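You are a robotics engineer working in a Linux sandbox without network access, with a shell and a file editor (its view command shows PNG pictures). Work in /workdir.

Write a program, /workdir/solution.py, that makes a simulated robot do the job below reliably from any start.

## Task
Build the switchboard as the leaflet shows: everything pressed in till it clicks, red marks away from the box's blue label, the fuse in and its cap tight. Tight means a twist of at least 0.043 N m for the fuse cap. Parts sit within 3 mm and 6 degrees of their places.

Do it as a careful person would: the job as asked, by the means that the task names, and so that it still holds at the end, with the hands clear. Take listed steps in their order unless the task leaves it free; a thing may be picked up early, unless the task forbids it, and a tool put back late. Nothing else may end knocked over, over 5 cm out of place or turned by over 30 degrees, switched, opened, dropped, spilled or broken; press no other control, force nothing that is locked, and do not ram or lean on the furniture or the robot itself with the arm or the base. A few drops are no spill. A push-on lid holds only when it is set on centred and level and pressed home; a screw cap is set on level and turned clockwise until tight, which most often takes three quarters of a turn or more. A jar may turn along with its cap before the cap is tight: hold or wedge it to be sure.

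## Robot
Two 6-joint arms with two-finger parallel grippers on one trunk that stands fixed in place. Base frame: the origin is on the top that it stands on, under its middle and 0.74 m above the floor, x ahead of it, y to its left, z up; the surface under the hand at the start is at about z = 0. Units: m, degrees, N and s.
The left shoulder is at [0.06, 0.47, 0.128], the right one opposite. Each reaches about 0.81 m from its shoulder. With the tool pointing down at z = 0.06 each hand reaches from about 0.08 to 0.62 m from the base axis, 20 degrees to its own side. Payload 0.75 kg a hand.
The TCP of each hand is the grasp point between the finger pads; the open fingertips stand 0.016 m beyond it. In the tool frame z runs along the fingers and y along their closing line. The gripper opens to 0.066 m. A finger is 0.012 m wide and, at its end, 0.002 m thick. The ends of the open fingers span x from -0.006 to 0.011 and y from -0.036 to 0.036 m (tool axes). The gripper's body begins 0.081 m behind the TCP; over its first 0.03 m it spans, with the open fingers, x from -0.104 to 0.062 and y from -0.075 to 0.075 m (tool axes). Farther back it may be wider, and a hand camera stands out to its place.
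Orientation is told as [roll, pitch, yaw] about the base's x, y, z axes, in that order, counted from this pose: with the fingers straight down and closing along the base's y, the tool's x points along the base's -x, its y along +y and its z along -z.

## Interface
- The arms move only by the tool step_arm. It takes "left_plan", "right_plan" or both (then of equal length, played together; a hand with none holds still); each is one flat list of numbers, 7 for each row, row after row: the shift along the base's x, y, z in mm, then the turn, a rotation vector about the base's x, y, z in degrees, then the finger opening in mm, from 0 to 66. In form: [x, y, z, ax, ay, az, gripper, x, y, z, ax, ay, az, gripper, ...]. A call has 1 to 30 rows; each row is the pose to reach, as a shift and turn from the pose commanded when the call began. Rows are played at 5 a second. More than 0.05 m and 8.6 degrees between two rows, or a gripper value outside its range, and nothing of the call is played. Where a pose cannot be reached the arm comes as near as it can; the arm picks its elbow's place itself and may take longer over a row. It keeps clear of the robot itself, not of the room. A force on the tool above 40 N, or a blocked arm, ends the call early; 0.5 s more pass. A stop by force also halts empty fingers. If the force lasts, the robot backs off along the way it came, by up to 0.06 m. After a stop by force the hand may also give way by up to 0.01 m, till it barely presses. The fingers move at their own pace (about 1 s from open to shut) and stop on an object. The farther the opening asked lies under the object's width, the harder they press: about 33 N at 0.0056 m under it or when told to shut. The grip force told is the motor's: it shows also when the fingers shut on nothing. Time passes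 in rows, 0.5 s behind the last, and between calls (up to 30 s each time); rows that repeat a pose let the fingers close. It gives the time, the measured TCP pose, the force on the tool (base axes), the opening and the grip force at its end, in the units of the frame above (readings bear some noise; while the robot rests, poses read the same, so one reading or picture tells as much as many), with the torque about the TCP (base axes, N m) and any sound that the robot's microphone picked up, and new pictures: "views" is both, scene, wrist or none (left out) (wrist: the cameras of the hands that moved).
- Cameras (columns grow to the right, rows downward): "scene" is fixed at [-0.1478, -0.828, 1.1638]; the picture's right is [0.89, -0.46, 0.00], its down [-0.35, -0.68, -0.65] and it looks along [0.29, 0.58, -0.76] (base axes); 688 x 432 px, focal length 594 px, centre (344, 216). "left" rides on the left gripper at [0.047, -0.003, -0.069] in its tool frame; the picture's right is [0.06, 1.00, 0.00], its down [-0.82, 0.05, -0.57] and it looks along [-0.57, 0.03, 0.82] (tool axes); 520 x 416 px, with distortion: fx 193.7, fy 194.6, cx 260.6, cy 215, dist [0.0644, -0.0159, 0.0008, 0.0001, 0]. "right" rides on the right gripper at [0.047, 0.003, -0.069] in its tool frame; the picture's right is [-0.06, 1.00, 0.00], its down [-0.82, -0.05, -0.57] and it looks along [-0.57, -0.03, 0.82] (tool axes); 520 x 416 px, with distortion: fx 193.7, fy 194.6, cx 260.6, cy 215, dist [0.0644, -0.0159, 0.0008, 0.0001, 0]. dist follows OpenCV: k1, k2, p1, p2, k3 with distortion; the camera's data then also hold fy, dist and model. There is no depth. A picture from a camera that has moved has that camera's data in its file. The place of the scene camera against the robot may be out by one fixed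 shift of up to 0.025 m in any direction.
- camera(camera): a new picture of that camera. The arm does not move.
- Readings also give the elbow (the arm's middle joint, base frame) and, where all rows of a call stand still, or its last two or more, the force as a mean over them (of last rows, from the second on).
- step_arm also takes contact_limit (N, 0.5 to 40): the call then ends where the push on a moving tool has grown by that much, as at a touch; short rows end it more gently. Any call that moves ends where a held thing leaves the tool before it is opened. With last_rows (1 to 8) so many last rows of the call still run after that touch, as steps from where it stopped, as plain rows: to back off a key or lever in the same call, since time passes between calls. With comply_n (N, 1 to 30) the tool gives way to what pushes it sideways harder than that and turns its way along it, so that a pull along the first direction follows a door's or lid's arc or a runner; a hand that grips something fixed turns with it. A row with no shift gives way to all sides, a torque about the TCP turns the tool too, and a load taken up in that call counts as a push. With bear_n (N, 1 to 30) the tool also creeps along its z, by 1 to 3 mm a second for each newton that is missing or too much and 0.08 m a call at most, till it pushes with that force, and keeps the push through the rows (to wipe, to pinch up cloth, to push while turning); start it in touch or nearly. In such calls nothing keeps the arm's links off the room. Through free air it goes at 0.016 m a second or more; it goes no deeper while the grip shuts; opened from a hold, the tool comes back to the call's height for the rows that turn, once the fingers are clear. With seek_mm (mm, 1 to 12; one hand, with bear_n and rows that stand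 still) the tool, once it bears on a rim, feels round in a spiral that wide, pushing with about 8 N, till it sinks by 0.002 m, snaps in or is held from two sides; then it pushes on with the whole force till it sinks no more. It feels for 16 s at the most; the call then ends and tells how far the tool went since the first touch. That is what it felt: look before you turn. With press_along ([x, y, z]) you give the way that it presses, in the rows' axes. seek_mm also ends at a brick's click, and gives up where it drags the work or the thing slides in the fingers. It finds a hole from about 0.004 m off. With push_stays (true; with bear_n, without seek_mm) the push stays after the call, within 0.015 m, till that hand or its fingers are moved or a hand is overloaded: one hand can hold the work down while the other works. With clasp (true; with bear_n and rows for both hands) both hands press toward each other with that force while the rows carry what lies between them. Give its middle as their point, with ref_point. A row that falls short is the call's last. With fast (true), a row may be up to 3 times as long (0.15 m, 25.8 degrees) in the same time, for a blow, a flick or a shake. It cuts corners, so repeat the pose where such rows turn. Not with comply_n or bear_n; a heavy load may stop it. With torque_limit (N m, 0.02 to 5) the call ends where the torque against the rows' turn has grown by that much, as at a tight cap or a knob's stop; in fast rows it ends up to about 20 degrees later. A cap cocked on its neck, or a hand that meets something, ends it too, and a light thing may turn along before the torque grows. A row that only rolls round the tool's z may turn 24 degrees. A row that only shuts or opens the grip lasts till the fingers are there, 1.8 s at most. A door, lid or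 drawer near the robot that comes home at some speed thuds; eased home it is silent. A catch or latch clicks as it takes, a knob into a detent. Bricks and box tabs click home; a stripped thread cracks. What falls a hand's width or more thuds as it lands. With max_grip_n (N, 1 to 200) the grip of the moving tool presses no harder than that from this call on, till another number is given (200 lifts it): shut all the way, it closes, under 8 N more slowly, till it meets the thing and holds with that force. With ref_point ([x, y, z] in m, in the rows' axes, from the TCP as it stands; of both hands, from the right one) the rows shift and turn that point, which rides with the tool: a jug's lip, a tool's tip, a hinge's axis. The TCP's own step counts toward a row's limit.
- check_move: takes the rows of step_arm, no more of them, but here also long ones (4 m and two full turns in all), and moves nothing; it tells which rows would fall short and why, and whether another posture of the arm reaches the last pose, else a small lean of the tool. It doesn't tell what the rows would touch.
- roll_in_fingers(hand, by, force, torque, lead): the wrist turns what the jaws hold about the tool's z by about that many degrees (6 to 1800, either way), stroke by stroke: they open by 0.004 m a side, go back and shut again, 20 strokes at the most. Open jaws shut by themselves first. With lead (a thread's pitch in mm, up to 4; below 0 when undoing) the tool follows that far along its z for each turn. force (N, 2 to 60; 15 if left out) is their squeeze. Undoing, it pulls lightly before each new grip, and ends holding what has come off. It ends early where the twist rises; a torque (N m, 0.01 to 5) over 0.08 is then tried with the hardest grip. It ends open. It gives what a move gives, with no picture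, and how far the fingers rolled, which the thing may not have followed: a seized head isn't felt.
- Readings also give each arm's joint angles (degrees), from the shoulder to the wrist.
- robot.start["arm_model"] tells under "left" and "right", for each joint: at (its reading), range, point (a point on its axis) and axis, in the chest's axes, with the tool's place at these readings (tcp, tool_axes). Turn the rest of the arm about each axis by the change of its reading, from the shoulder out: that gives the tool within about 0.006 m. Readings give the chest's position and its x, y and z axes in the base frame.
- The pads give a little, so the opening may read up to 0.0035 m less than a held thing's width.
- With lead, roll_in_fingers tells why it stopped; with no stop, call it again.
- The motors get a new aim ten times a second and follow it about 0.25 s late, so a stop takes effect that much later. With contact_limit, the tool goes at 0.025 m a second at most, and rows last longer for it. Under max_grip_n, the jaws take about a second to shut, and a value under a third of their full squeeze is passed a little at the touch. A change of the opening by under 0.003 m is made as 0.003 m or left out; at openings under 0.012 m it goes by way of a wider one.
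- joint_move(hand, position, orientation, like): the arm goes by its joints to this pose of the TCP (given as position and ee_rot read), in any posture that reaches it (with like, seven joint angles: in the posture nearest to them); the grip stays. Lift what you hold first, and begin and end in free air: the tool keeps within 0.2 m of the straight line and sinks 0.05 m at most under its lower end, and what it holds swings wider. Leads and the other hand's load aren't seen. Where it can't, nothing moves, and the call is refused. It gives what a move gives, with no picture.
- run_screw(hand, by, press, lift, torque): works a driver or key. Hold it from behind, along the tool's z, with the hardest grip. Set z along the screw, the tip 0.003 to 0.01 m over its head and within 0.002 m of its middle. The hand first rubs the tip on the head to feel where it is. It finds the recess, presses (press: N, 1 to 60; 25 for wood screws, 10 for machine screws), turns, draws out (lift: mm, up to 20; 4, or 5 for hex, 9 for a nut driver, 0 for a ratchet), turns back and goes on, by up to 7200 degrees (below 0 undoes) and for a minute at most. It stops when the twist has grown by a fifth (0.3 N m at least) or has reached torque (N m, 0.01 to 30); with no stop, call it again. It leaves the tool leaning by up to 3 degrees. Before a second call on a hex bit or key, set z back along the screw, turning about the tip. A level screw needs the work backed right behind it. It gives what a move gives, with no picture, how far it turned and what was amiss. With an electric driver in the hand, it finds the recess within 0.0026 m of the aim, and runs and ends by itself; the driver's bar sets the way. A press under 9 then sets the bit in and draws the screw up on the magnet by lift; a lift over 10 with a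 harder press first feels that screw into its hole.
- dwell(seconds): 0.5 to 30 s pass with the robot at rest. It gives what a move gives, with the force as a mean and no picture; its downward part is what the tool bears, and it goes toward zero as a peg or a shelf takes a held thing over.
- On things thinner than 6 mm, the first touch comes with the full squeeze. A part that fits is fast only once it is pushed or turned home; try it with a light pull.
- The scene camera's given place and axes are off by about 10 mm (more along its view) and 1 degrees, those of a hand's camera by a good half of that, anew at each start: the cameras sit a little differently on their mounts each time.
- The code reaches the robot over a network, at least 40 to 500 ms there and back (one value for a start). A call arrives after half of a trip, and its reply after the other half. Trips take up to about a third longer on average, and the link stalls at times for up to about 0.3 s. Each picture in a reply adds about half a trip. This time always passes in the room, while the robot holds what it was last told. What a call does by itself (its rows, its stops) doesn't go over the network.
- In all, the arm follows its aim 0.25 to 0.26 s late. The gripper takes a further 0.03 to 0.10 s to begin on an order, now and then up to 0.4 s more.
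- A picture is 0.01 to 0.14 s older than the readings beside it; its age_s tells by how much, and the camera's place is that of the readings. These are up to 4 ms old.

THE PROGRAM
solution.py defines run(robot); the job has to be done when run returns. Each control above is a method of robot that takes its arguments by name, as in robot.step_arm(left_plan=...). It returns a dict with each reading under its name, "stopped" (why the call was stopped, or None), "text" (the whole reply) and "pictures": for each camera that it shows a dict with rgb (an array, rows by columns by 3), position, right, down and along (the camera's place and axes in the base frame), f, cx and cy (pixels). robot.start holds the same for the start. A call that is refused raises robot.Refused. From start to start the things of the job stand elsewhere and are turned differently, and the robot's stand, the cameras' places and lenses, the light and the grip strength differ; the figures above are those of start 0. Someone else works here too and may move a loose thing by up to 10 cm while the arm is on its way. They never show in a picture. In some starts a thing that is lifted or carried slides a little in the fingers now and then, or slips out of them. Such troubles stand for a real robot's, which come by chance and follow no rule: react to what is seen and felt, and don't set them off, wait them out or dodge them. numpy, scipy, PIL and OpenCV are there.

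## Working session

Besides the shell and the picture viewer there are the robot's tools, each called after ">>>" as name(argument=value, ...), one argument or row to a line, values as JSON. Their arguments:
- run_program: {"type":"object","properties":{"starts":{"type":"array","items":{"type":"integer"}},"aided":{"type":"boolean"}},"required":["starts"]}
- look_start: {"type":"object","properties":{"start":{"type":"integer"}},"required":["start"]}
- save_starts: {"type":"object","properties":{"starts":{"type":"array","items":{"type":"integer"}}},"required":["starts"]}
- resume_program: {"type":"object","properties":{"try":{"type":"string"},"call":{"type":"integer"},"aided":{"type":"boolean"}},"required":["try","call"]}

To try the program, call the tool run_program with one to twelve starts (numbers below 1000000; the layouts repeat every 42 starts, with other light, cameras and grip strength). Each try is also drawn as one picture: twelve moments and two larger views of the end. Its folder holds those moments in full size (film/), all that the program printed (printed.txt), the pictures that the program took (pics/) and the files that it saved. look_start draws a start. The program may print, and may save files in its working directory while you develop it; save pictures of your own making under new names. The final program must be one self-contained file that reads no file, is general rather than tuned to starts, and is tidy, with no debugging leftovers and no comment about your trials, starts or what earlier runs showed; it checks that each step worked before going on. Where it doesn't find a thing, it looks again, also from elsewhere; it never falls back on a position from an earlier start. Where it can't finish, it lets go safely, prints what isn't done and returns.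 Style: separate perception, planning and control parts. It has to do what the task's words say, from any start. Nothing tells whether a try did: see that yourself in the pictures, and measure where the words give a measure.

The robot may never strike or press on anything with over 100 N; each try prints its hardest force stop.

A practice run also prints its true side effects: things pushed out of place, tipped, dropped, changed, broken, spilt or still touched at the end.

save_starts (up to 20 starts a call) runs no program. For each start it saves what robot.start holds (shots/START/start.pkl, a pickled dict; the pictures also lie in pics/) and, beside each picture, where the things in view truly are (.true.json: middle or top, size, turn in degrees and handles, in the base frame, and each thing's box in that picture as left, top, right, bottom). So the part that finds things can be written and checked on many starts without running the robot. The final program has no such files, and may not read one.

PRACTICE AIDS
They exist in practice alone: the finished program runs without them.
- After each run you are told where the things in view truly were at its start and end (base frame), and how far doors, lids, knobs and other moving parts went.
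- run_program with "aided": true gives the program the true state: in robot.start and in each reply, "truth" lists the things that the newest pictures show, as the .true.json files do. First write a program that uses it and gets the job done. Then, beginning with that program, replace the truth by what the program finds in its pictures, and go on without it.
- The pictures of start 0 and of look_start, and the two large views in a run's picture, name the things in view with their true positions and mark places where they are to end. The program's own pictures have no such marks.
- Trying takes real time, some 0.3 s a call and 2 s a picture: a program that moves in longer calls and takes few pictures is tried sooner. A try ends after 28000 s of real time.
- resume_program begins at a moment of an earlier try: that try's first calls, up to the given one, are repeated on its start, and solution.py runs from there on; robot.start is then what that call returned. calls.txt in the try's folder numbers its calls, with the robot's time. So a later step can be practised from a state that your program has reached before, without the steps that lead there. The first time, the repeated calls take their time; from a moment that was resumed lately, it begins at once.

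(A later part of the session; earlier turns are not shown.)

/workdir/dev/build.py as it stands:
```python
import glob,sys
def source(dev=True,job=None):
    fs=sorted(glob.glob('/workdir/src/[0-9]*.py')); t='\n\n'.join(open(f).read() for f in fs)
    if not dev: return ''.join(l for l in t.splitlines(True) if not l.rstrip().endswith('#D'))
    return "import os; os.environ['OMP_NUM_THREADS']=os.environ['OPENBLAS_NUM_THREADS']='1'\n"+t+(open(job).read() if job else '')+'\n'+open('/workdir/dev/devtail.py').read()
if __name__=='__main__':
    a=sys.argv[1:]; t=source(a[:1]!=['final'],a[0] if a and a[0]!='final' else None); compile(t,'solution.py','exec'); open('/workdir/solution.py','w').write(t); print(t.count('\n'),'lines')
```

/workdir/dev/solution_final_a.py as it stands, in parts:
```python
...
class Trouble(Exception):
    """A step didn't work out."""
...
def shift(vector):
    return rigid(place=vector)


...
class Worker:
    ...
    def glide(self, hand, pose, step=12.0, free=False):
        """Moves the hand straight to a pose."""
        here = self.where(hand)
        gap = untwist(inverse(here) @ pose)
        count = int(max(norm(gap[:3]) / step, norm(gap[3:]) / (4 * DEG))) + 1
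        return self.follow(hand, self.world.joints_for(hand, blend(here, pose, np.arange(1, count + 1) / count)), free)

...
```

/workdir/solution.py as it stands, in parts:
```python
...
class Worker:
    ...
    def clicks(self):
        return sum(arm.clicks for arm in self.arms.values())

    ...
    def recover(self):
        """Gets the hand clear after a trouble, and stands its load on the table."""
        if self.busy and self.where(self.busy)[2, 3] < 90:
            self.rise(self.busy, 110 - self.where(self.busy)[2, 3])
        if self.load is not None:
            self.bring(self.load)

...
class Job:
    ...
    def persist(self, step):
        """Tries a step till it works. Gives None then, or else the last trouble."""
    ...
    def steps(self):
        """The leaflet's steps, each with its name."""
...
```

```bash
cd /workdir; for d in runs/04[2-9]* runs/05* runs/06[0-4]*; do [ -f $d/notes.txt ] && grep -h "TROUBLE" $d/notes.txt | sed 's/^\[[^]]*\] TROUBLE //' | sed 's/ *$//' | uniq -c | awk -v d=${d#runs/} '$1>1{print d,$0}'; done | cut -c1-150; echo; cat runs/04[2-9]*/notes.txt runs/05*/notes.txt runs/06[0-4]*/notes.txt 2>/dev/null | grep -h TROUBLE | sed 's/^\[[^]]*\] TROUBLE //' | sed -E 's/(switch|socket|pilot light|bell push|regulator|fuse holder)/MODULE/' | cut -c1-70 | sort | uniq -c | sort -rn | head -40; grep -n "self.glide\|self.rise\|worker.rise" src/55_skills.py src/60_job.py | cut -c1-150
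```

```text
042_start305       2 the frame slipped out of the fingers
042_start305       2 the knob is not clearly seen
042_start311       2 the frame slipped out of the fingers
043_start326       2 the pilot light is not where or what it seemed
044_start329       2 the frame slipped out of the fingers
044_start329       2 the frame did not go into its place
044_start329       2 no fuse was found
049_start329       2 the fuse is not where or what it seemed
049_start329       2 the fuse is not clearly seen
050_start330       9 no way was found to move the fuse
052_start342       2 the socket slipped out of the fingers
052_start344       2 the frame slipped out of the fingers
052_start344       3 the grip on the fuse cap is wrong
052_start345       2 the knob is not clearly seen
052_start347       2 no way was found to move the fuse cap
052_start347       2 the fuse cap is not clearly seen
053_start351       2 the fuse is not where or what it seemed
053_start351       2 the fuse is not where or what it seemed
053_start351       2 the fuse is not clearly seen
053_start353       2 no fuse was found
053_start354      10 no way was found to move the fuse
053_start358      10 the grip on the switch is wrong
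053_start359       3 the grip on the fuse is wrong
056_start362      11 no way was found to move the fuse
056_start365       2 the fuse cap slipped out of the fingers
056_start365       2 no fuse cap was found
056_start367       2 the fuse cap did not go into its place
056_start368      11 no way was found to move the fuse
059_start388       2 the frame slipped out of the fingers

     43 no way was found to move the fuse
     26 the MODULE is not where or what it seemed
     25 the fuse slipped out of the fingers
     25 the frame slipped out of the fingers
     25 the MODULE slipped out of the fingers
     13 the fuse cap slipped out of the fingers
     11 the grip on the MODULE is wrong
      8 the knob slipped out of the fingers
      8 the fuse is not where or what it seemed
      7 the knob is not clearly seen
      7 the grip on the fuse is wrong
      7 the fuse is not clearly seen
      7 the MODULE is not where or what it seemed 
      6 the frame is not where or what it seemed
      5 the grip on the fuse cap is wrong
      5 no fuse was found
      4 the hand could not get down to the MODULE
      4 the fuse cap is not where or what it seemed
      3 the fuse cap is not clearly seen
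      3 the frame did not click
      3 the box had moved
      2 the right hand does not get to where it should
      2 the knob is not where or what it seemed
      2 the hand could not get down to the MODULE 
      2 the fuse is not where it was left
      2 the fuse cap is not where it was left
      2 the fuse cap did not go into its place
      2 the frame is not clearly seen
      2 the frame did not go into its place
      2 the MODULE slipped out of the fingers 
      2 the MODULE is not clearly seen
      2 no way was found to move the fuse cap
      2 no fuse cap was found
      1 what was taken for the MODULE has another face
      1 the right arm was stopped on its way
      1 the left arm was stopped on its way
      1 the knob is not clearly seen 
      1 the hand could not get down to the fuse cap
      1 the hand could not get down to the fuse
      1 the hand could not get down to the frame
src/55_skills.py:48:        return self.glide(hand, raised(hand, shift(height * way) @ self.where(hand), 0, 602), free=height > 20)
src/55_skills.py:154:            self.rise(hand)
src/55_skills.py:225:                    self.rise(hand, HOVER - 16, way)
src/55_skills.py:230:            if not self.glide(hand, shift(height * way) @ pose):
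src/55_skills.py:234:                self.glide(hand, pose)
src/55_skills.py:243:            self.rise(hand, HOVER, way)
src/55_skills.py:257:        self.rise(hand)
src/55_skills.py:280:        self.glide(hand, shift(6 * Z) @ lowest)
src/55_skills.py:281:        self.glide(hand, lowest, 3)
src/55_skills.py:286:        self.rise(hand, HOVER, way_out(thing, lowest))
src/55_skills.py:294:        self.glide(hand, shift(8 * Z) @ pose)
src/55_skills.py:297:        self.rise(hand, 2 * HOVER)
src/55_skills.py:344:            self.glide(hand, self.hand_for(host, pose))
src/55_skills.py:363:            self.glide(hand, pose)
src/55_skills.py:392:            self.rise(hand, clear + 1 - self.misfit(host, goal)[2])
src/55_skills.py:430:            self.glide(hand, shift(height * Z) @ world.pose_of(host) @ grip)
src/55_skills.py:439:        self.rise(self.busy, 25)
src/55_skills.py:454:        self.glide(hand, shift(5 * Z) @ pose)
src/55_skills.py:459:        self.rise(hand, 20)
src/55_skills.py:461:        self.rise(hand, HOVER - 20)
src/55_skills.py:551:            self.rise(self.busy, 110 - self.where(self.busy)[2, 3])
src/60_job.py:69:        self.worker.rise(self.worker.busy, 25)
```

```bash
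cd /workdir; dev/e <<'E'
sub(S,'''        self.glide(hand, shift(6 * Z) @ lowest)
''','''        if not self.glide(hand, shift(6 * Z) @ lowest):
            self.failed_poses.append((hand, lowest, 15))
            raise Trouble(f'the {thing.kind} could not be set down')
''')
E
python dev/build.py final; cp solution.py dev/solution_final_b.py; diff dev/solution_final_a.py solution.py; awk 'length>120' solution.py | wc -l
```

```text
2756 lines
1986c1986
<         self.busy, self.load, self.width, self.jolted, self.failed_grips = None, None, 0.0, False, []
---
>         self.busy, self.load, self.width, self.jolted, self.failed_poses = None, None, 0.0, False, []
2063c2063
<         """Takes the hand round the obstacles to a pose."""
---
>         """Takes the hand round the obstacles to a pose. One that it doesn't get to is ruled out, with those below."""
2071a2072
>         self.failed_poses.append((hand, pose, HOVER + 15))
2085,2086c2086,2087
<         """Rules out grips that have failed, and poses that the robot's own body is in the way of."""
<         for other, failed in self.failed_grips:
---
>         """Rules out poses near those that have failed, and poses that the robot's own body is in the way of."""
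>         for other, failed, radius in self.failed_poses:
2088c2089
<             if other == hand and norm(gap[:3]) < 15 and norm(gap[3:]) < 12 * DEG:
---
>             if other == hand and norm(gap[:3]) < radius and norm(gap[3:]) < 12 * DEG:
2160c2161
<         self.failed_grips.append((hand, pose))
---
>         self.failed_poses.append((hand, pose, 15))
2237c2238,2240
<         self.glide(hand, shift(6 * Z) @ lowest)
---
>         if not self.glide(hand, shift(6 * Z) @ lowest):
>             self.failed_poses.append((hand, lowest, 15))
>             raise Trouble(f'the {thing.kind} could not be set down')
0
```

>>> run_program(
  starts=[422,423,424,425,426,427,428,429,430,431,432,433],
)

```text
start 422: the program ran to its end; ended at 1903 s after 968 calls; force stops 0; side effects: none; picture: runs/068_start422/film.png
truly, at the start (base frame, m): switchboard box middle [0.209, -0.096, 0.02], turned 153.0 degrees; cartridge fuse middle [0.358, -0.396, 0.021], turned -94.0 degrees; switch module middle [0.373, 0.321, 0.011], turned -94.0 degrees; socket module middle [0.41, -0.172, 0.016], turned -176.0 degrees; switch module middle [0.227, 0.059, 0.011], turned -58.0 degrees; socket module middle [0.363, -0.52, 0.016], turned -131.0 degrees; fuse holder module middle [0.337, 0.225, 0.011], turned 96.0 degrees; pilot light module middle [0.082, 0.063, 0.01], turned -140.0 degrees; switch module middle [0.358, 0.086, 0.011], turned 108.0 degrees; bell push module middle [0.263, 0.283, 0.01], turned 148.0 degrees; fan regulator module middle [0.23, -0.277, 0.021], turned -155.0 degrees; regulator knob middle [0.477, -0.046, 0.008], turned -88.0 degrees; fuse cap middle [0.376, -0.112, 0.009], turned 25.0 degrees; cover frame middle [0.497, 0.171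, 0.004], turned 0.0 degrees; cover frame middle [0.457, -0.311, 0.004], turned 99.0 degrees; fuse block middle [0.358, -0.396, 0.008], turned -94.0 degrees
truly, at the end (base frame, m): switchboard box middle [0.21, -0.095, 0.02], turned 153.0 degrees; switch module middle [0.237, -0.065, 0.036], turned 153.0 degrees; socket module middle [0.212, -0.14, 0.034], turned 153.0 degrees; switch module middle [0.182, -0.124, 0.036], turned 153.0 degrees; socket module middle [0.152, -0.109, 0.034], turned 153.0 degrees; fuse holder module middle [0.277, -0.086, 0.036], turned -27.0 degrees; pilot light module middle [0.257, -0.076, 0.034], turned 153.0 degrees; switch module middle [0.242, -0.155, 0.035], turned 153.0 degrees; bell push module middle [0.217, -0.055, 0.035], turned 153.0 degrees; fan regulator module middle [0.187, -0.04, 0.039], turned 153.0 degrees; regulator knob middle [0.187, -0.04, 0.058], turned 152.0 degrees; cover frame middle [0.227, -0.06, 0.044], turned 153.0 degrees; cover frame middle [0.192, -0.129, 0.044], turned -27.0 degrees; long lamp stem middle [0.26, 0.5, 0.04], turned -90.0 degrees; wide lamp collar middle [0.26, 0.42, 0.006], turned -90.0 degrees; fuse block middle [0.357, -0.396, 0.008], turned -94.0 degrees

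start 423: the program ran to its end; ended at 1974 s after 1135 calls; force stops 0; side effects: none; picture: runs/068_start423/film.png
truly, at the start (base frame, m): switchboard box middle [0.35, -0.095, 0.02], turned -90.0 degrees; cartridge fuse middle [0.413, -0.342, 0.021], turned -109.0 degrees; switch module middle [0.563, 0.198, 0.011], turned -147.0 degrees; socket module middle [0.218, -0.518, 0.016], turned -134.0 degrees; switch module middle [0.403, 0.178, 0.011], turned 56.0 degrees; socket module middle [0.273, -0.4, 0.016], turned 172.0 degrees; fuse holder module middle [0.294, 0.107, 0.011], turned 68.0 degrees; pilot light module middle [0.43, 0.047, 0.01], turned -126.0 degrees; switch module middle [0.196, 0.129, 0.011], turned 169.0 degrees; bell push module middle [0.486, -0.025, 0.01], turned -149.0 degrees; fan regulator module middle [0.069, -0.297, 0.021], turned 3.0 degrees; regulator knob middle [0.202, -0.139, 0.008], turned -175.0 degrees; fuse cap middle [0.536, -0.409, 0.009], turned 8.0 degrees; cover frame middle [0.173, 0.296, 0.004], turned -55.0 degrees; cover frame middle [0.29, -0.247, 0.004], turned 15.0 degrees; lamp finial middle [0.4, 0.525, 0.024], turned -90.0 degrees
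truly, at the end (base frame, m): switchboard box middle [0.347, -0.099, 0.02], turned -89.0 degrees; switch module middle [0.307, -0.088, 0.035], turned -89.0 degrees; socket module middle [0.386, -0.143, 0.034], turned -89.0 degrees; switch module middle [0.385, -0.042, 0.036], turned -89.0 degrees; socket module middle [0.385, -0.076, 0.034], turned -89.0 degrees; fuse holder module middle [0.306, -0.043, 0.036], turned 91.0 degrees; pilot light module middle [0.307, -0.065, 0.035], turned 91.0 degrees; switch module middle [0.385, -0.109, 0.035], turned -89.0 degrees; bell push module middle [0.307, -0.11, 0.035], turned -90.0 degrees; fan regulator module middle [0.308, -0.144, 0.039], turned -89.0 degrees; regulator knob middle [0.308, -0.144, 0.058], turned -90.0 degrees; fuse cap middle [0.306, -0.043, 0.058], turned -33.0 degrees; cover frame middle [0.308, -0.099, 0.044], turned 91.0 degrees; cover frame middle [0.386, -0.098, 0.044], turned -89.0 degrees; long lamp stem middle [0.26, 0.5, 0.04], turned -90.0 degrees; lamp finial middle [0.4, 0.525, 0.024], turned -90.0 degrees

start 424: the program ran to its end; ended at 2657 s after 1271 calls; force stops 0; side effects: none; picture: runs/068_start424/film.png
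truly, at the start (base frame, m): switchboard box middle [0.298, 0.117, 0.02], turned 8.0 degrees; cartridge fuse middle [0.257, -0.254, 0.021], turned -80.0 degrees; switch module middle [0.271, 0.313, 0.011], turned -151.0 degrees; socket module middle [0.093, 0.052, 0.016], turned -34.0 degrees; switch module middle [0.254, -0.089, 0.011], turned 108.0 degrees; socket module middle [0.232, -0.418, 0.016], turned -120.0 degrees; fuse holder module middle [0.079, -0.072, 0.011], turned -83.0 degrees; pilot light module middle [0.147, 0.372, 0.01], turned -102.0 degrees; switch module middle [0.0, 0.266, 0.011], turned 39.0 degrees; bell push module middle [0.203, 0.272, 0.01], turned -98.0 degrees; fan regulator module middle [0.176, -0.196, 0.021], turned 65.0 degrees; regulator knob middle [-0.01, -0.259, 0.008], turned 126.0 degrees; fuse cap middle [0.405, -0.166, 0.009], turned 101.0 degrees; cover frame middle [0.428, 0.315, 0.004], turned -93.0 degrees; cover frame middle [0.389, -0.353, 0.004], turned -114.0 degrees; switchboard leaflet middle [0.563, -0.019, 0.133], turned -90.0 degrees
truly, at the end (base frame, m): switchboard box middle [0.298, 0.117, 0.02], turned 8.0 degrees; switch module middle [0.304, 0.158, 0.036], turned 8.0 degrees; socket module middle [0.271, 0.153, 0.034], turned 8.0 degrees; switch module middle [0.237, 0.148, 0.036], turned 8.0 degrees; socket module middle [0.337, 0.162, 0.034], turned 8.0 degrees; fuse holder module middle [0.248, 0.071, 0.036], turned 8.0 degrees; pilot light module middle [0.271, 0.074, 0.034], turned 8.0 degrees; switch module middle [0.293, 0.078, 0.035], turned 8.0 degrees; bell push module middle [0.315, 0.081, 0.035], turned 8.0 degrees; fan regulator module middle [0.349, 0.085, 0.039], turned 8.0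 degrees; regulator knob middle [0.349, 0.085, 0.058], turned 9.0 degrees; fuse cap middle [0.248, 0.071, 0.058], turned -129.0 degrees; cover frame middle [0.293, 0.156, 0.044], turned -172.0 degrees; cover frame middle [0.304, 0.079, 0.044], turned -172.0 degrees; lamp oil bowl middle [0.28, 0.515, 0.012], turned -90.0 degrees; lamp finial middle [0.3, 0.625, 0.024], turned -90.0 degrees

start 425: the program ran to its end; ended at 1955 s after 985 calls; force stops 0; side effects: none; picture: runs/068_start425/film.png
truly, at the start (base frame, m): switchboard box middle [0.353, 0.07, 0.02], turned 175.0 degrees; cartridge fuse middle [0.347, -0.294, 0.021], turned -79.0 degrees; switch module middle [0.291, 0.268, 0.011], turned 0.0 degrees; socket module middle [0.056, -0.309, 0.016], turned 53.0 degrees; switch module middle [0.065, 0.314, 0.011], turned 156.0 degrees; socket module middle [0.159, -0.228, 0.016], turned -155.0 degrees; fuse holder module middle [0.311, 0.393, 0.011], turned -130.0 degrees; pilot light module middle [0.117, 0.041, 0.01], turned 153.0 degrees; switch module middle [0.175, 0.126, 0.011], turned -62.0 degrees; bell push module middle [0.374, 0.405, 0.01], turned 5.0 degrees; fan regulator module middle [0.253, -0.184, 0.021], turned -44.0 degrees; regulator knob middle [0.215, -0.009, 0.008], turned -176.0 degrees; fuse cap middle [0.232, -0.057, 0.009], turned 136.0 degrees; cover frame middle [0.435, 0.261, 0.004], turned 66.0 degrees; cover frame middle [0.408, -0.157, 0.004], turned -143.0 degrees; lamp oil bowl middle [0.33, 0.565, 0.012], turned -90.0 degrees
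truly, at the end (base frame, m): switchboard box middle [0.354, 0.071, 0.02], turned 175.0 degrees; switch module middle [0.407, 0.027, 0.036], turned 175.0 degrees; socket module middle [0.306, 0.036, 0.034], turned 175.0 degrees; switch module middle [0.369, 0.109, 0.036], turned 175.0 degrees; socket module middle [0.373, 0.03, 0.034], turned 175.0 degrees; fuse holder module middle [0.413, 0.105, 0.036], turned -5.0 degrees; pilot light module middle [0.391, 0.107, 0.034], turned 175.0 degrees; switch module middle [0.339, 0.033, 0.036], turned 175.0 degrees; bell push module middle [0.346, 0.111, 0.035], turned 175.0 degrees; fan regulator module middle [0.313, 0.114, 0.039], turned 175.0 degrees; regulator knob middle [0.313, 0.114, 0.058], turned 174.0 degrees; fuse cap middle [0.413, 0.105, 0.058], turned 146.0 degrees; cover frame middle [0.357, 0.11, 0.044], turned 175.0 degrees; cover frame middle [0.351, 0.032, 0.044], turned -5.0 degrees; lamp oil bowl middle [0.33, 0.565, 0.012], turned -90.0 degrees; fuse block middle [0.347, -0.295, 0.008], turned -79.0 degrees

start 426: the program ran to its end; ended at 1778 s after 997 calls; force stops 0; side effects: none; picture: runs/068_start426/film.png
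truly, at the start (base frame, m): switchboard box middle [0.351, -0.047, 0.02], turned 73.0 degrees; switch module middle [0.51, 0.029, 0.011], turned -55.0 degrees; socket module middle [0.344, -0.296, 0.016], turned 8.0 degrees; switch module middle [0.072, 0.117, 0.011], turned -159.0 degrees; socket module middle [0.508, -0.252, 0.016], turned 88.0 degrees; fuse holder module middle [0.334, 0.226, 0.011], turned -177.0 degrees; pilot light module middle [0.194, 0.317, 0.01], turned 161.0 degrees; switch module middle [0.149, 0.052, 0.011], turned 109.0 degrees; bell push module middle [0.312, 0.112, 0.01], turned 58.0 degrees; fan regulator module middle [0.387, -0.199, 0.021], turned 4.0 degrees; regulator knob middle [0.499, -0.151, 0.008], turned -35.0 degrees; cover frame middle [0.489, 0.222, 0.004], turned -157.0 degrees; cover frame middle [0.305, -0.56, 0.004], turned -21.0 degrees; fuse block middle [0.431, -0.404, 0.008], turned -52.0 degrees; lamp oil bowl middle [0.38, 0.415, 0.012], turned -90.0 degrees; wide lamp collar middle [0.26, 0.42, 0.006], turned -90.0 degrees
truly, at the end (base frame, m): switchboard box middle [0.352, -0.047, 0.02], turned 72.0 degrees; switch module middle [0.318, -0.025, 0.036], turned 72.0 degrees; socket module middle [0.308, -0.057, 0.034], turned 72.0 degrees; switch module middle [0.385, -0.07, 0.035], turned 72.0 degrees; socket module middle [0.328, 0.008, 0.034], turned 72.0 degrees; fuse holder module middle [0.372, -0.113, 0.036], turned 72.0 degrees; pilot light module middle [0.378, -0.091, 0.035], turned 72.0 degrees; switch module middle [0.298, -0.089, 0.036], turned 72.0 degrees; bell push module middle [0.392, -0.048, 0.035], turned 72.0 degrees; fan regulator module middle [0.403, -0.016, 0.039], turned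 72.0 degrees; regulator knob middle [0.403, -0.016, 0.058], turned 72.0 degrees; fuse cap middle [0.372, -0.113, 0.058], turned 118.0 degrees; cover frame middle [0.389, -0.059, 0.044], turned -107.0 degrees; cover frame middle [0.315, -0.035, 0.044], turned 72.0 degrees; long lamp stem middle [0.26, 0.5, 0.04], turned -90.0 degrees; wide lamp collar middle [0.26, 0.42, 0.006], turned -90.0 degrees

start 427: the program ran to its end; ended at 1958 s after 1104 calls; force stops 0; side effects: none; picture: runs/068_start427/film.png
truly, at the start (base frame, m): switchboard box middle [0.29, 0.08, 0.02], turned 103.0 degrees; cartridge fuse middle [0.269, -0.289, 0.021], turned -86.0 degrees; switch module middle [0.406, 0.294, 0.011], turned -167.0 degrees; socket module middle [0.099, -0.237, 0.016], turned 160.0 degrees; switch module middle [0.453, 0.031, 0.011], turned -88.0 degrees; socket module middle [0.117, 0.029, 0.016], turned -32.0 degrees; fuse holder module middle [0.098, 0.254, 0.011], turned 171.0 degrees; pilot light module middle [0.076, 0.131, 0.01], turned -38.0 degrees; switch module middle [0.208, 0.331, 0.011], turned -3.0 degrees; bell push module middle [0.259, 0.27, 0.01], turned 95.0 degrees; fan regulator module middle [0.197, -0.388, 0.021], turned 82.0 degrees; regulator knob middle [0.181, -0.094, 0.008], turned 168.0 degrees; fuse cap middle [0.448, -0.032, 0.009], turned 80.0 degrees; cover frame middle [0.332, 0.427, 0.004], turned 176.0 degrees; cover frame middle [0.529, -0.244, 0.004], turned 166.0 degrees; lamp oil bowl middle [0.33, 0.565, 0.012], turned -90.0 degrees
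truly, at the end (base frame, m): switchboard box middle [0.289, 0.083, 0.02], turned 102.0 degrees; switch module middle [0.329, 0.081, 0.036], turned 102.0 degrees; socket module middle [0.241, 0.119, 0.034], turned 102.0 degrees; switch module middle [0.263, 0.02, 0.036], turned 103.0 degrees; socket module middle [0.255, 0.053, 0.034], turned 102.0 degrees; fuse holder module middle [0.339, 0.037, 0.036], turned 102.0 degrees; pilot light module middle [0.333, 0.058, 0.034], turned 102.0 degrees; switch module middle [0.248, 0.086, 0.035], turned 103.0 degrees; bell push module middle [0.324, 0.102, 0.035], turned 102.0 degrees; fan regulator module middle [0.317, 0.135, 0.039], turned 102.0 degrees; regulator knob middle [0.317, 0.135, 0.058], turned 102.0 degrees; fuse cap middle [0.339, 0.037, 0.058], turned 130.0 degrees; cover frame middle [0.327, 0.092, 0.044], turned 103.0 degrees; cover frame middle [0.25, 0.075, 0.044], turned 102.0 degrees; lamp oil bowl middle [0.33, 0.565, 0.012], turned -90.0 degrees; wide lamp collar middle [0.21, 0.57, 0.006], turned -90.0 degrees

start 428: the program ran to its end; ended at 2204 s after 1128 calls; force stops 0; side effects: none; picture: runs/068_start428/film.png
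truly, at the start (base frame, m): switchboard box middle [0.25, -0.169, 0.02], turned -180.0 degrees; cartridge fuse middle [0.448, -0.464, 0.021], turned -65.0 degrees; switch module middle [0.447, -0.057, 0.011], turned 42.0 degrees; socket module middle [0.46, -0.142, 0.016], turned -97.0 degrees; switch module middle [0.175, -0.019, 0.011], turned 13.0 degrees; socket module middle [0.2, -0.34, 0.016], turned 104.0 degrees; fuse holder module middle [0.199, 0.232, 0.011], turned 23.0 degrees; pilot light module middle [0.438, -0.212, 0.01], turned 135.0 degrees; switch module middle [0.222, 0.088, 0.011], turned 112.0 degrees; bell push module middle [0.367, -0.041, 0.01], turned -113.0 degrees; fan regulator module middle [0.378, -0.294, 0.021], turned -115.0 degrees; regulator knob middle [0.366, -0.558, 0.008], turned 174.0 degrees; fuse cap middle [0.05, -0.194, 0.009], turned 98.0 degrees; cover frame middle [0.398, 0.191, 0.004], turned 89.0 degrees; cover frame middle [0.243, -0.554, 0.004], turned 121.0 degrees; switchboard leaflet middle [0.613, -0.134, 0.133], turned -89.0 degrees
truly, at the end (base frame, m): switchboard box middle [0.249, -0.169, 0.02], turned -180.0 degrees; switch module middle [0.306, -0.208, 0.036], turned -180.0 degrees; socket module middle [0.272, -0.208, 0.034], turned -180.0 degrees; switch module middle [0.261, -0.131, 0.035], turned -180.0 degrees; socket module middle [0.204, -0.208, 0.034], turned 180.0 degrees; fuse holder module middle [0.306, -0.131, 0.036], turned -180.0 degrees; pilot light module middle [0.283, -0.13, 0.035], turned -180.0 degrees; switch module middle [0.238, -0.209, 0.035], turned -180.0 degrees; bell push module middle [0.238, -0.131, 0.035], turned -180.0 degrees; fan regulator module middle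 [0.204, -0.13, 0.039], turned -180.0 degrees; regulator knob middle [0.204, -0.13, 0.058], turned 179.0 degrees; fuse cap middle [0.306, -0.131, 0.058], turned -150.0 degrees; cover frame middle [0.249, -0.13, 0.044], turned -180.0 degrees; cover frame middle [0.249, -0.208, 0.044], turned 0.0 degrees; lamp finial middle [0.35, 0.475, 0.024], turned -90.0 degrees; lamp oil bowl middle [0.33, 0.365, 0.012], turned -90.0 degrees

start 429: the program ran to its end; ended at 1763 s after 1053 calls; force stops 0; side effects: none; picture: runs/068_start429/film.png
truly, at the start (base frame, m): switchboard box middle [0.27, -0.032, 0.02], turned 105.0 degrees; cartridge fuse middle [0.286, -0.326, 0.021], turned -111.0 degrees; switch module middle [0.427, -0.026, 0.011], turned -58.0 degrees; socket module middle [0.098, -0.21, 0.016], turned 173.0 degrees; switch module middle [0.035, 0.112, 0.011], turned -16.0 degrees; socket module middle [0.224, -0.446, 0.016], turned 21.0 degrees; fuse holder module middle [0.047, 0.193, 0.011], turned -92.0 degrees; pilot light module middle [0.468, 0.045, 0.01], turned 159.0 degrees; switch module middle [0.11, 0.02, 0.011], turned -103.0 degrees; bell push module middle [0.334, 0.22, 0.01], turned 118.0 degrees; fan regulator module middle [0.423, -0.165, 0.021], turned 67.0 degrees; regulator knob middle [0.226, -0.306, 0.008], turned 85.0 degrees; fuse cap middle [0.191, -0.22, 0.009], turned 90.0 degrees; cover frame middle [0.51, 0.271, 0.004], turned 4.0 degrees; cover frame middle [0.414, -0.388, 0.004], turned 144.0 degrees; fuse block middle [0.286, -0.326, 0.008], turned -111.0 degrees
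truly, at the end (base frame, m): switchboard box middle [0.269, -0.037, 0.02], turned 105.0 degrees; cartridge fuse middle [0.321, -0.081, 0.045], turned 104.0 degrees; switch module middle [0.245, -0.102, 0.036], turned 105.0 degrees; socket module middle [0.237, -0.069, 0.034], turned 105.0 degrees; switch module middle [0.309, -0.038, 0.035], turned 105.0 degrees; socket module middle [0.22, -0.004, 0.034], turned 105.0 degrees; fuse holder module middle [0.321, -0.082, 0.036], turned 105.0 degrees; pilot light module middle [0.315, -0.06, 0.034], turned 105.0 degrees; switch module middle [0.228, -0.036, 0.036], turned 105.0 degrees; bell push module middle [0.304, -0.016, 0.035], turned 105.0 degrees; fan regulator module middle [0.295, 0.016, 0.039], turned 105.0 degrees; regulator knob middle [0.295, 0.016, 0.058], turned 105.0 degrees; fuse cap middle [0.321, -0.082, 0.058], turned 40.0 degrees; cover frame middle [0.307, -0.027, 0.044], turned -75.0 degrees; cover frame middle [0.231, -0.047, 0.044], turned -75.0 degrees; lamp oil bowl middle [0.33, 0.465, 0.012], turned -90.0 degrees

start 430: the program ran to its end; ended at 2232 s after 1051 calls; force stops 0; side effects: none; picture: runs/068_start430/film.png
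truly, at the start (base frame, m): switchboard box middle [0.389, -0.02, 0.02], turned 3.0 degrees; cartridge fuse middle [0.227, -0.185, 0.021], turned -106.0 degrees; switch module middle [0.327, 0.322, 0.011], turned -91.0 degrees; socket module middle [0.115, -0.084, 0.016], turned 28.0 degrees; switch module middle [0.426, 0.391, 0.011], turned -166.0 degrees; socket module middle [0.467, -0.185, 0.016], turned 129.0 degrees; fuse holder module middle [0.513, 0.154, 0.011], turned -7.0 degrees; pilot light module middle [0.541, 0.032, 0.01], turned 11.0 degrees; switch module middle [0.307, 0.238, 0.011], turned -29.0 degrees; bell push module middle [0.13, 0.123, 0.01], turned 15.0 degrees; fan regulator module middle [0.475, -0.373, 0.021], turned 35.0 degrees; regulator knob middle [0.214, 0.026, 0.008], turned 79.0 degrees; fuse cap middle [0.19, -0.036, 0.009], turned -70.0 degrees; cover frame middle [0.502, 0.283, 0.004], turned 89.0 degrees; cover frame middle [0.282, -0.462, 0.004], turned 176.0 degrees; fuse block middle [0.227, -0.185, 0.008], turned -106.0 degrees
truly, at the end (base frame, m): switchboard box middle [0.389, -0.026, 0.02], turned -4.0 degrees; switch module middle [0.402, 0.012, 0.036], turned -4.0 degrees; socket module middle [0.369, 0.014, 0.034], turned -4.0 degrees; switch module middle [0.375, -0.065, 0.035], turned -4.0 degrees; socket module middle [0.436, 0.01, 0.034], turned -3.0 degrees; fuse holder module middle [0.33, -0.062, 0.036], turned 176.0 degrees; pilot light module middle [0.353, -0.063, 0.034], turned 176.0 degrees; switch module middle [0.335, 0.017, 0.036], turned -4.0 degrees; bell push module middle [0.398, -0.066, 0.035], turned -3.0 degrees; fan regulator module middle [0.431, -0.068, 0.039], turned -4.0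 degrees; regulator knob middle [0.431, -0.068, 0.058], turned -3.0 degrees; fuse cap middle [0.33, -0.062, 0.058], turned 54.0 degrees; cover frame middle [0.386, -0.065, 0.044], turned 177.0 degrees; cover frame middle [0.391, 0.013, 0.044], turned -4.0 degrees; wide lamp collar middle [0.26, 0.52, 0.006], turned -90.0 degrees; lamp oil bowl middle [0.38, 0.515, 0.012], turned -90.0 degrees

start 431: the program ran to its end; ended at 1860 s after 1085 calls; force stops 0; side effects: none; picture: runs/068_start431/film.png
truly, at the start (base frame, m): switchboard box middle [0.357, 0.025, 0.02], turned 176.0 degrees; cartridge fuse middle [0.265, -0.239, 0.021], turned -126.0 degrees; switch module middle [0.327, 0.169, 0.011], turned -9.0 degrees; socket module middle [0.138, -0.052, 0.016], turned 64.0 degrees; switch module middle [0.205, 0.377, 0.011], turned 102.0 degrees; socket module middle [0.119, -0.177, 0.016], turned 136.0 degrees; fuse holder module middle [0.5, 0.01, 0.011], turned 62.0 degrees; pilot light module middle [0.41, 0.19, 0.01], turned 93.0 degrees; switch module middle [0.511, 0.138, 0.011], turned -96.0 degrees; bell push module middle [0.453, 0.253, 0.01], turned 34.0 degrees; fan regulator module middle [0.287, -0.137, 0.021], turned -86.0 degrees; regulator knob middle [0.259, 0.244, 0.008], turned 75.0 degrees; fuse cap middle [0.437, -0.317, 0.009], turned 132.0 degrees; cover frame middle [0.401, 0.378, 0.004], turned 97.0 degrees; cover frame middle [0.464, -0.168, 0.004], turned -67.0 degrees; fuse block middle [0.265, -0.239, 0.008], turned -126.0 degrees
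truly, at the end (base frame, m): switchboard box middle [0.357, 0.022, 0.02], turned 174.0 degrees; switch module middle [0.409, -0.023, 0.036], turned 174.0 degrees; socket module middle [0.376, -0.019, 0.034], turned 174.0 degrees; switch module middle [0.373, 0.059, 0.036], turned 174.0 degrees; socket module middle [0.309, -0.012, 0.034], turned 174.0 degrees; fuse holder module middle [0.417, 0.055, 0.036], turned -6.0 degrees; pilot light module middle [0.395, 0.057, 0.035], turned -6.0 degrees; switch module middle [0.342, -0.016, 0.036], turned 174.0 degrees; bell push module middle [0.35, 0.061, 0.035], turned 174.0 degrees; fan regulator module middle [0.317, 0.065, 0.039], turned 174.0 degrees; regulator knob middle [0.317, 0.065, 0.058], turned 173.0 degrees; fuse cap middle [0.417, 0.055, 0.058], turned 50.0 degrees; cover frame middle [0.362, 0.061, 0.044], turned 174.0 degrees; cover frame middle [0.353, -0.017, 0.044], turned 174.0 degrees; wide lamp collar middle [0.26, 0.57, 0.006], turned -90.0 degrees; lamp oil bowl middle [0.38, 0.565, 0.012], turned -90.0 degrees

start 432: the program ran to its end; ended at 2032 s after 1068 calls; force stops 0; side effects: none; picture: runs/068_start432/film.png
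truly, at the start (base frame, m): switchboard box middle [0.25, 0.005, 0.02], turned -90.0 degrees; cartridge fuse middle [0.195, -0.354, 0.021], turned -66.0 degrees; switch module middle [0.101, 0.127, 0.011], turned 12.0 degrees; socket module middle [0.136, -0.269, 0.016], turned 51.0 degrees; switch module middle [0.26, 0.156, 0.011], turned -11.0 degrees; socket module middle [0.203, -0.18, 0.016], turned 48.0 degrees; fuse holder module middle [0.213, 0.39, 0.011], turned 74.0 degrees; pilot light module middle [0.392, 0.014, 0.01], turned -76.0 degrees; switch module middle [0.199, 0.3, 0.011], turned -65.0 degrees; bell push module middle [0.17, 0.209, 0.01], turned -150.0 degrees; fan regulator module middle [0.346, -0.359, 0.021], turned 141.0 degrees; regulator knob middle [0.4, 0.082, 0.008], turned 136.0 degrees; cover frame middle [0.318, 0.298, 0.004], turned 76.0 degrees; cover frame middle [0.396, -0.138, 0.004], turned -85.0 degrees; switchboard leaflet middle [0.569, 0.005, 0.133], turned -90.0 degrees; fuse block middle [0.195, -0.354, 0.008], turned -66.0 degrees
truly, at the end (base frame, m): switchboard box middle [0.25, 0.008, 0.02], turned -91.0 degrees; switch module middle [0.211, 0.02, 0.036], turned -92.0 degrees; socket module middle [0.287, -0.038, 0.034], turned -91.0 degrees; switch module middle [0.29, 0.063, 0.035], turned -91.0 degrees; socket module middle [0.289, 0.029, 0.034], turned -91.0 degrees; fuse holder module middle [0.212, 0.065, 0.036], turned 89.0 degrees; pilot light module middle [0.211, 0.043, 0.035], turned 89.0 degrees; switch module middle [0.288, -0.004, 0.035], turned -91.0 degrees; bell push module middle [0.21, -0.002, 0.035], turned -92.0 degrees; fan regulator module middle [0.21, -0.036, 0.039], turned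 -92.0 degrees; regulator knob middle [0.21, -0.036, 0.058], turned -92.0 degrees; fuse cap middle [0.212, 0.065, 0.058], turned 12.0 degrees; cover frame middle [0.211, 0.009, 0.044], turned -91.0 degrees; cover frame middle [0.289, 0.007, 0.044], turned -91.0 degrees; lamp oil bowl middle [0.28, 0.515, 0.012], turned -90.0 degrees; wide lamp collar middle [0.16, 0.52, 0.006], turned -90.0 degrees

start 433: the program ran to its end; ended at 2144 s after 1305 calls; force stops 0; side effects: none; picture: runs/068_start433/film.png
truly, at the start (base frame, m): switchboard box middle [0.416, 0.099, 0.02], turned -15.0 degrees; cartridge fuse middle [0.376, -0.28, 0.021], turned -117.0 degrees; switch module middle [0.39, 0.245, 0.011], turned -136.0 degrees; socket module middle [0.466, -0.08, 0.016], turned -129.0 degrees; switch module middle [0.159, 0.251, 0.011], turned 22.0 degrees; socket module middle [0.221, -0.301, 0.016], turned 155.0 degrees; fuse holder module middle [0.374, 0.347, 0.011], turned 76.0 degrees; pilot light module middle [0.23, 0.249, 0.01], turned -171.0 degrees; switch module middle [0.263, 0.003, 0.011], turned 134.0 degrees; bell push module middle [0.226, 0.431, 0.01], turned 170.0 degrees; fan regulator module middle [0.373, -0.185, 0.021], turned 98.0 degrees; regulator knob middle [0.341, -0.114, 0.008], turned 51.0 degrees; fuse cap middle [0.348, -0.365, 0.009], turned 158.0 degrees; cover frame middle [0.496, 0.362, 0.004], turned 68.0 degrees; cover frame middle [0.474, -0.252, 0.004], turned -90.0 degrees; fuse block middle [0.376, -0.28, 0.008], turned -117.0 degrees
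truly, at the end (base frame, m): switchboard box middle [0.416, 0.097, 0.02], turned -16.0 degrees; switch module middle [0.372, 0.15, 0.035], turned -16.0 degrees; socket module middle [0.47, 0.123, 0.034], turned -15.0 degrees; switch module middle [0.395, 0.063, 0.036], turned -16.0 degrees; socket module middle [0.405, 0.141, 0.034], turned -16.0 degrees; fuse holder module middle [0.351, 0.075, 0.036], turned -16.0 degrees; pilot light module middle [0.373, 0.069, 0.034], turned -16.0 degrees; switch module middle [0.437, 0.132, 0.035], turned -16.0 degrees; bell push module middle [0.416, 0.057, 0.035], turned -16.0 degrees; fan regulator module middle [0.449, 0.048, 0.039], turned -16.0 degrees; regulator knob middle [0.449, 0.048, 0.058], turned -14.0 degrees; fuse cap middle [0.351, 0.075, 0.058], turned 26.0 degrees; cover frame middle [0.406, 0.06, 0.044], turned 164.0 degrees; cover frame middle [0.426, 0.135, 0.044], turned -16.0 degrees; wide lamp collar middle [0.26, 0.52, 0.006], turned -90.0 degrees; long lamp stem middle [0.26, 0.6, 0.04], turned -90.0 degrees
```

```bash
cd /workdir; for d in runs/068_*; do echo "$d printed:$(wc -c < $d/printed.txt) odd-calls:$(grep -vc 'step_arm$\|check_move$' $d/calls.txt)"; done; cat runs/068_*/calls.txt | grep -v 'step_arm$\|check_move$' | head; python - <<'E'
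import cv2,glob,numpy as np
fs=sorted(glob.glob('/workdir/runs/068_start422/pics/*.png'),key=lambda f:int(f.split('/')[-1].split('_')[0]))[-2:]
print(fs); cv2.imwrite('/workdir/m1.png',np.hstack([cv2.imread(f) for f in fs]))
E
```

```text
runs/068_start422 printed:0 odd-calls:0
runs/068_start423 printed:0 odd-calls:0
runs/068_start424 printed:0 odd-calls:0
runs/068_start425 printed:0 odd-calls:0
runs/068_start426 printed:0 odd-calls:0
runs/068_start427 printed:0 odd-calls:0
runs/068_start428 printed:0 odd-calls:0
runs/068_start429 printed:0 odd-calls:0
runs/068_start430 printed:0 odd-calls:0
runs/068_start431 printed:0 odd-calls:0
runs/068_start432 printed:0 odd-calls:0
runs/068_start433 printed:0 odd-calls:0
['/workdir/runs/068_start422/pics/1026_right.png', '/workdir/runs/068_start422/pics/1030_right.png']
```

View /workdir/runs/068_start422/film.png

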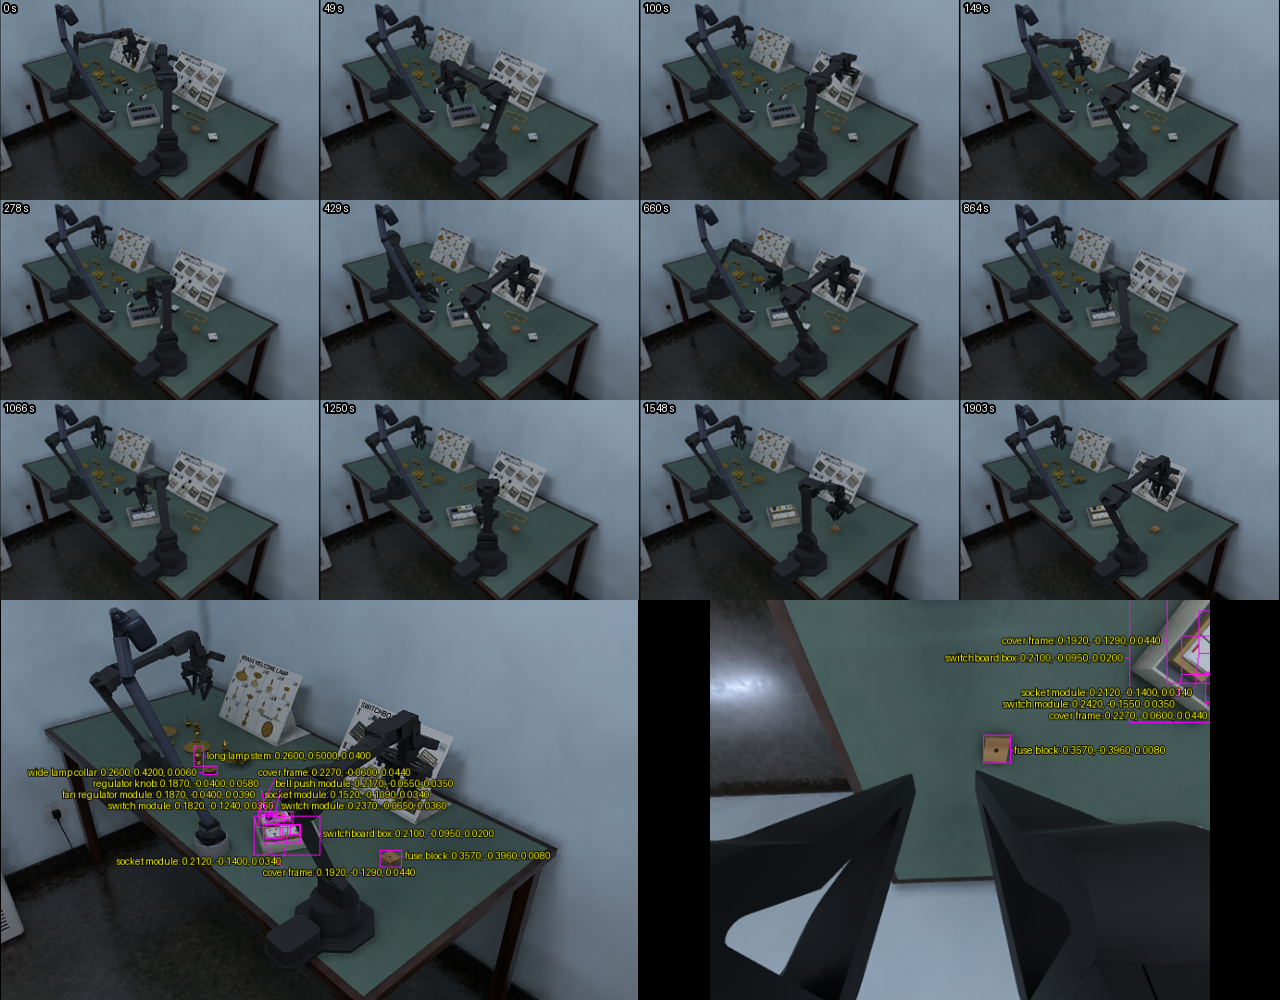

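View /workdir/m1.png

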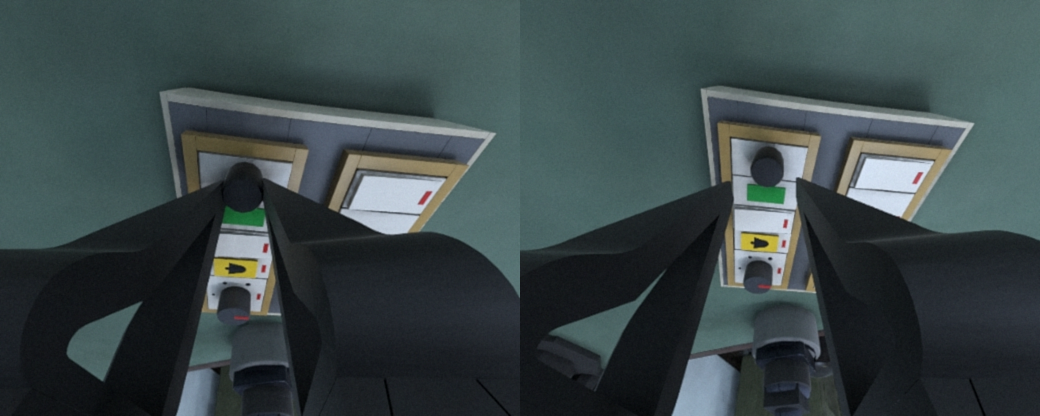

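```bash
cd /workdir; dev/e <<'E'
sub(J,'''    def persist(self, step):
        """Tries a step till it works. Gives None then, or else the last trouble."""
        self.earlier_clicks, tries, last = self.worker.clicks(), 12, None
        while tries > 0:
            try:
                if last:
                    self.worker.recover()
                step()
                return None
''','''    def persist(self, name, step):
        """Tries a step till it works, and tells whether it did. What goes wrong on the way is reported."""
        self.earlier_clicks, tries, troubled = self.worker.clicks(), 12, False
        while tries > 0:
            try:
                if troubled:
                    self.worker.recover()
                step()
                return True
''')
sub(J,'''                last, tries = trouble, tries - (5 if isinstance(trouble, Missing) else 1)
        return last
''','''                print(f'Trouble with {name}: {trouble}.')
                troubled, tries = True, tries - (5 if isinstance(trouble, Missing) else 1)
        return False
''')
sub(J,'''        for done, (_, step) in enumerate(steps):
            trouble = self.persist(step)
            if trouble:
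                print(f'Stopped: {trouble}. Not done:', ', '.join(name for name, _ in steps[done:]))
''','''        for done, step in enumerate(steps):
            if not self.persist(*step):
                print('Not done:', ', '.join(name for name, _ in steps[done:]))
''')
E
python dev/build.py final; cp solution.py dev/solution_final_c.py; diff dev/solution_final_b.py solution.py; awk 'length>120' solution.py | wc -l; grep -n "open(\|#D\|note(" solution.py
```

```text
2756 lines
2722,2724c2722,2724
<     def persist(self, step):
<         """Tries a step till it works. Gives None then, or else the last trouble."""
<         self.earlier_clicks, tries, last = self.worker.clicks(), 12, None
---
>     def persist(self, name, step):
>         """Tries a step till it works, and tells whether it did. What goes wrong on the way is reported."""
>         self.earlier_clicks, tries, troubled = self.worker.clicks(), 12, False
2727c2727
<                 if last:
---
>                 if troubled:
2730c2730
<                 return None
---
>                 return True
2732,2733c2732,2734
<                 last, tries = trouble, tries - (5 if isinstance(trouble, Missing) else 1)
<         return last
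---
>                 print(f'Trouble with {name}: {trouble}.')
>                 troubled, tries = True, tries - (5 if isinstance(trouble, Missing) else 1)
>         return False
2746,2749c2747,2749
<         for done, (_, step) in enumerate(steps):
<             trouble = self.persist(step)
<             if trouble:
<                 print(f'Stopped: {trouble}. Not done:', ', '.join(name for name, _ in steps[done:]))
---
>         for done, step in enumerate(steps):
>             if not self.persist(*step):
>                 print('Not done:', ', '.join(name for name, _ in steps[done:]))
0
1600:    def in_the_open(self, place):
2484:            for place in [place for place in world.open_riddles() if self.planner.in_the_open(place)][:8]:
```

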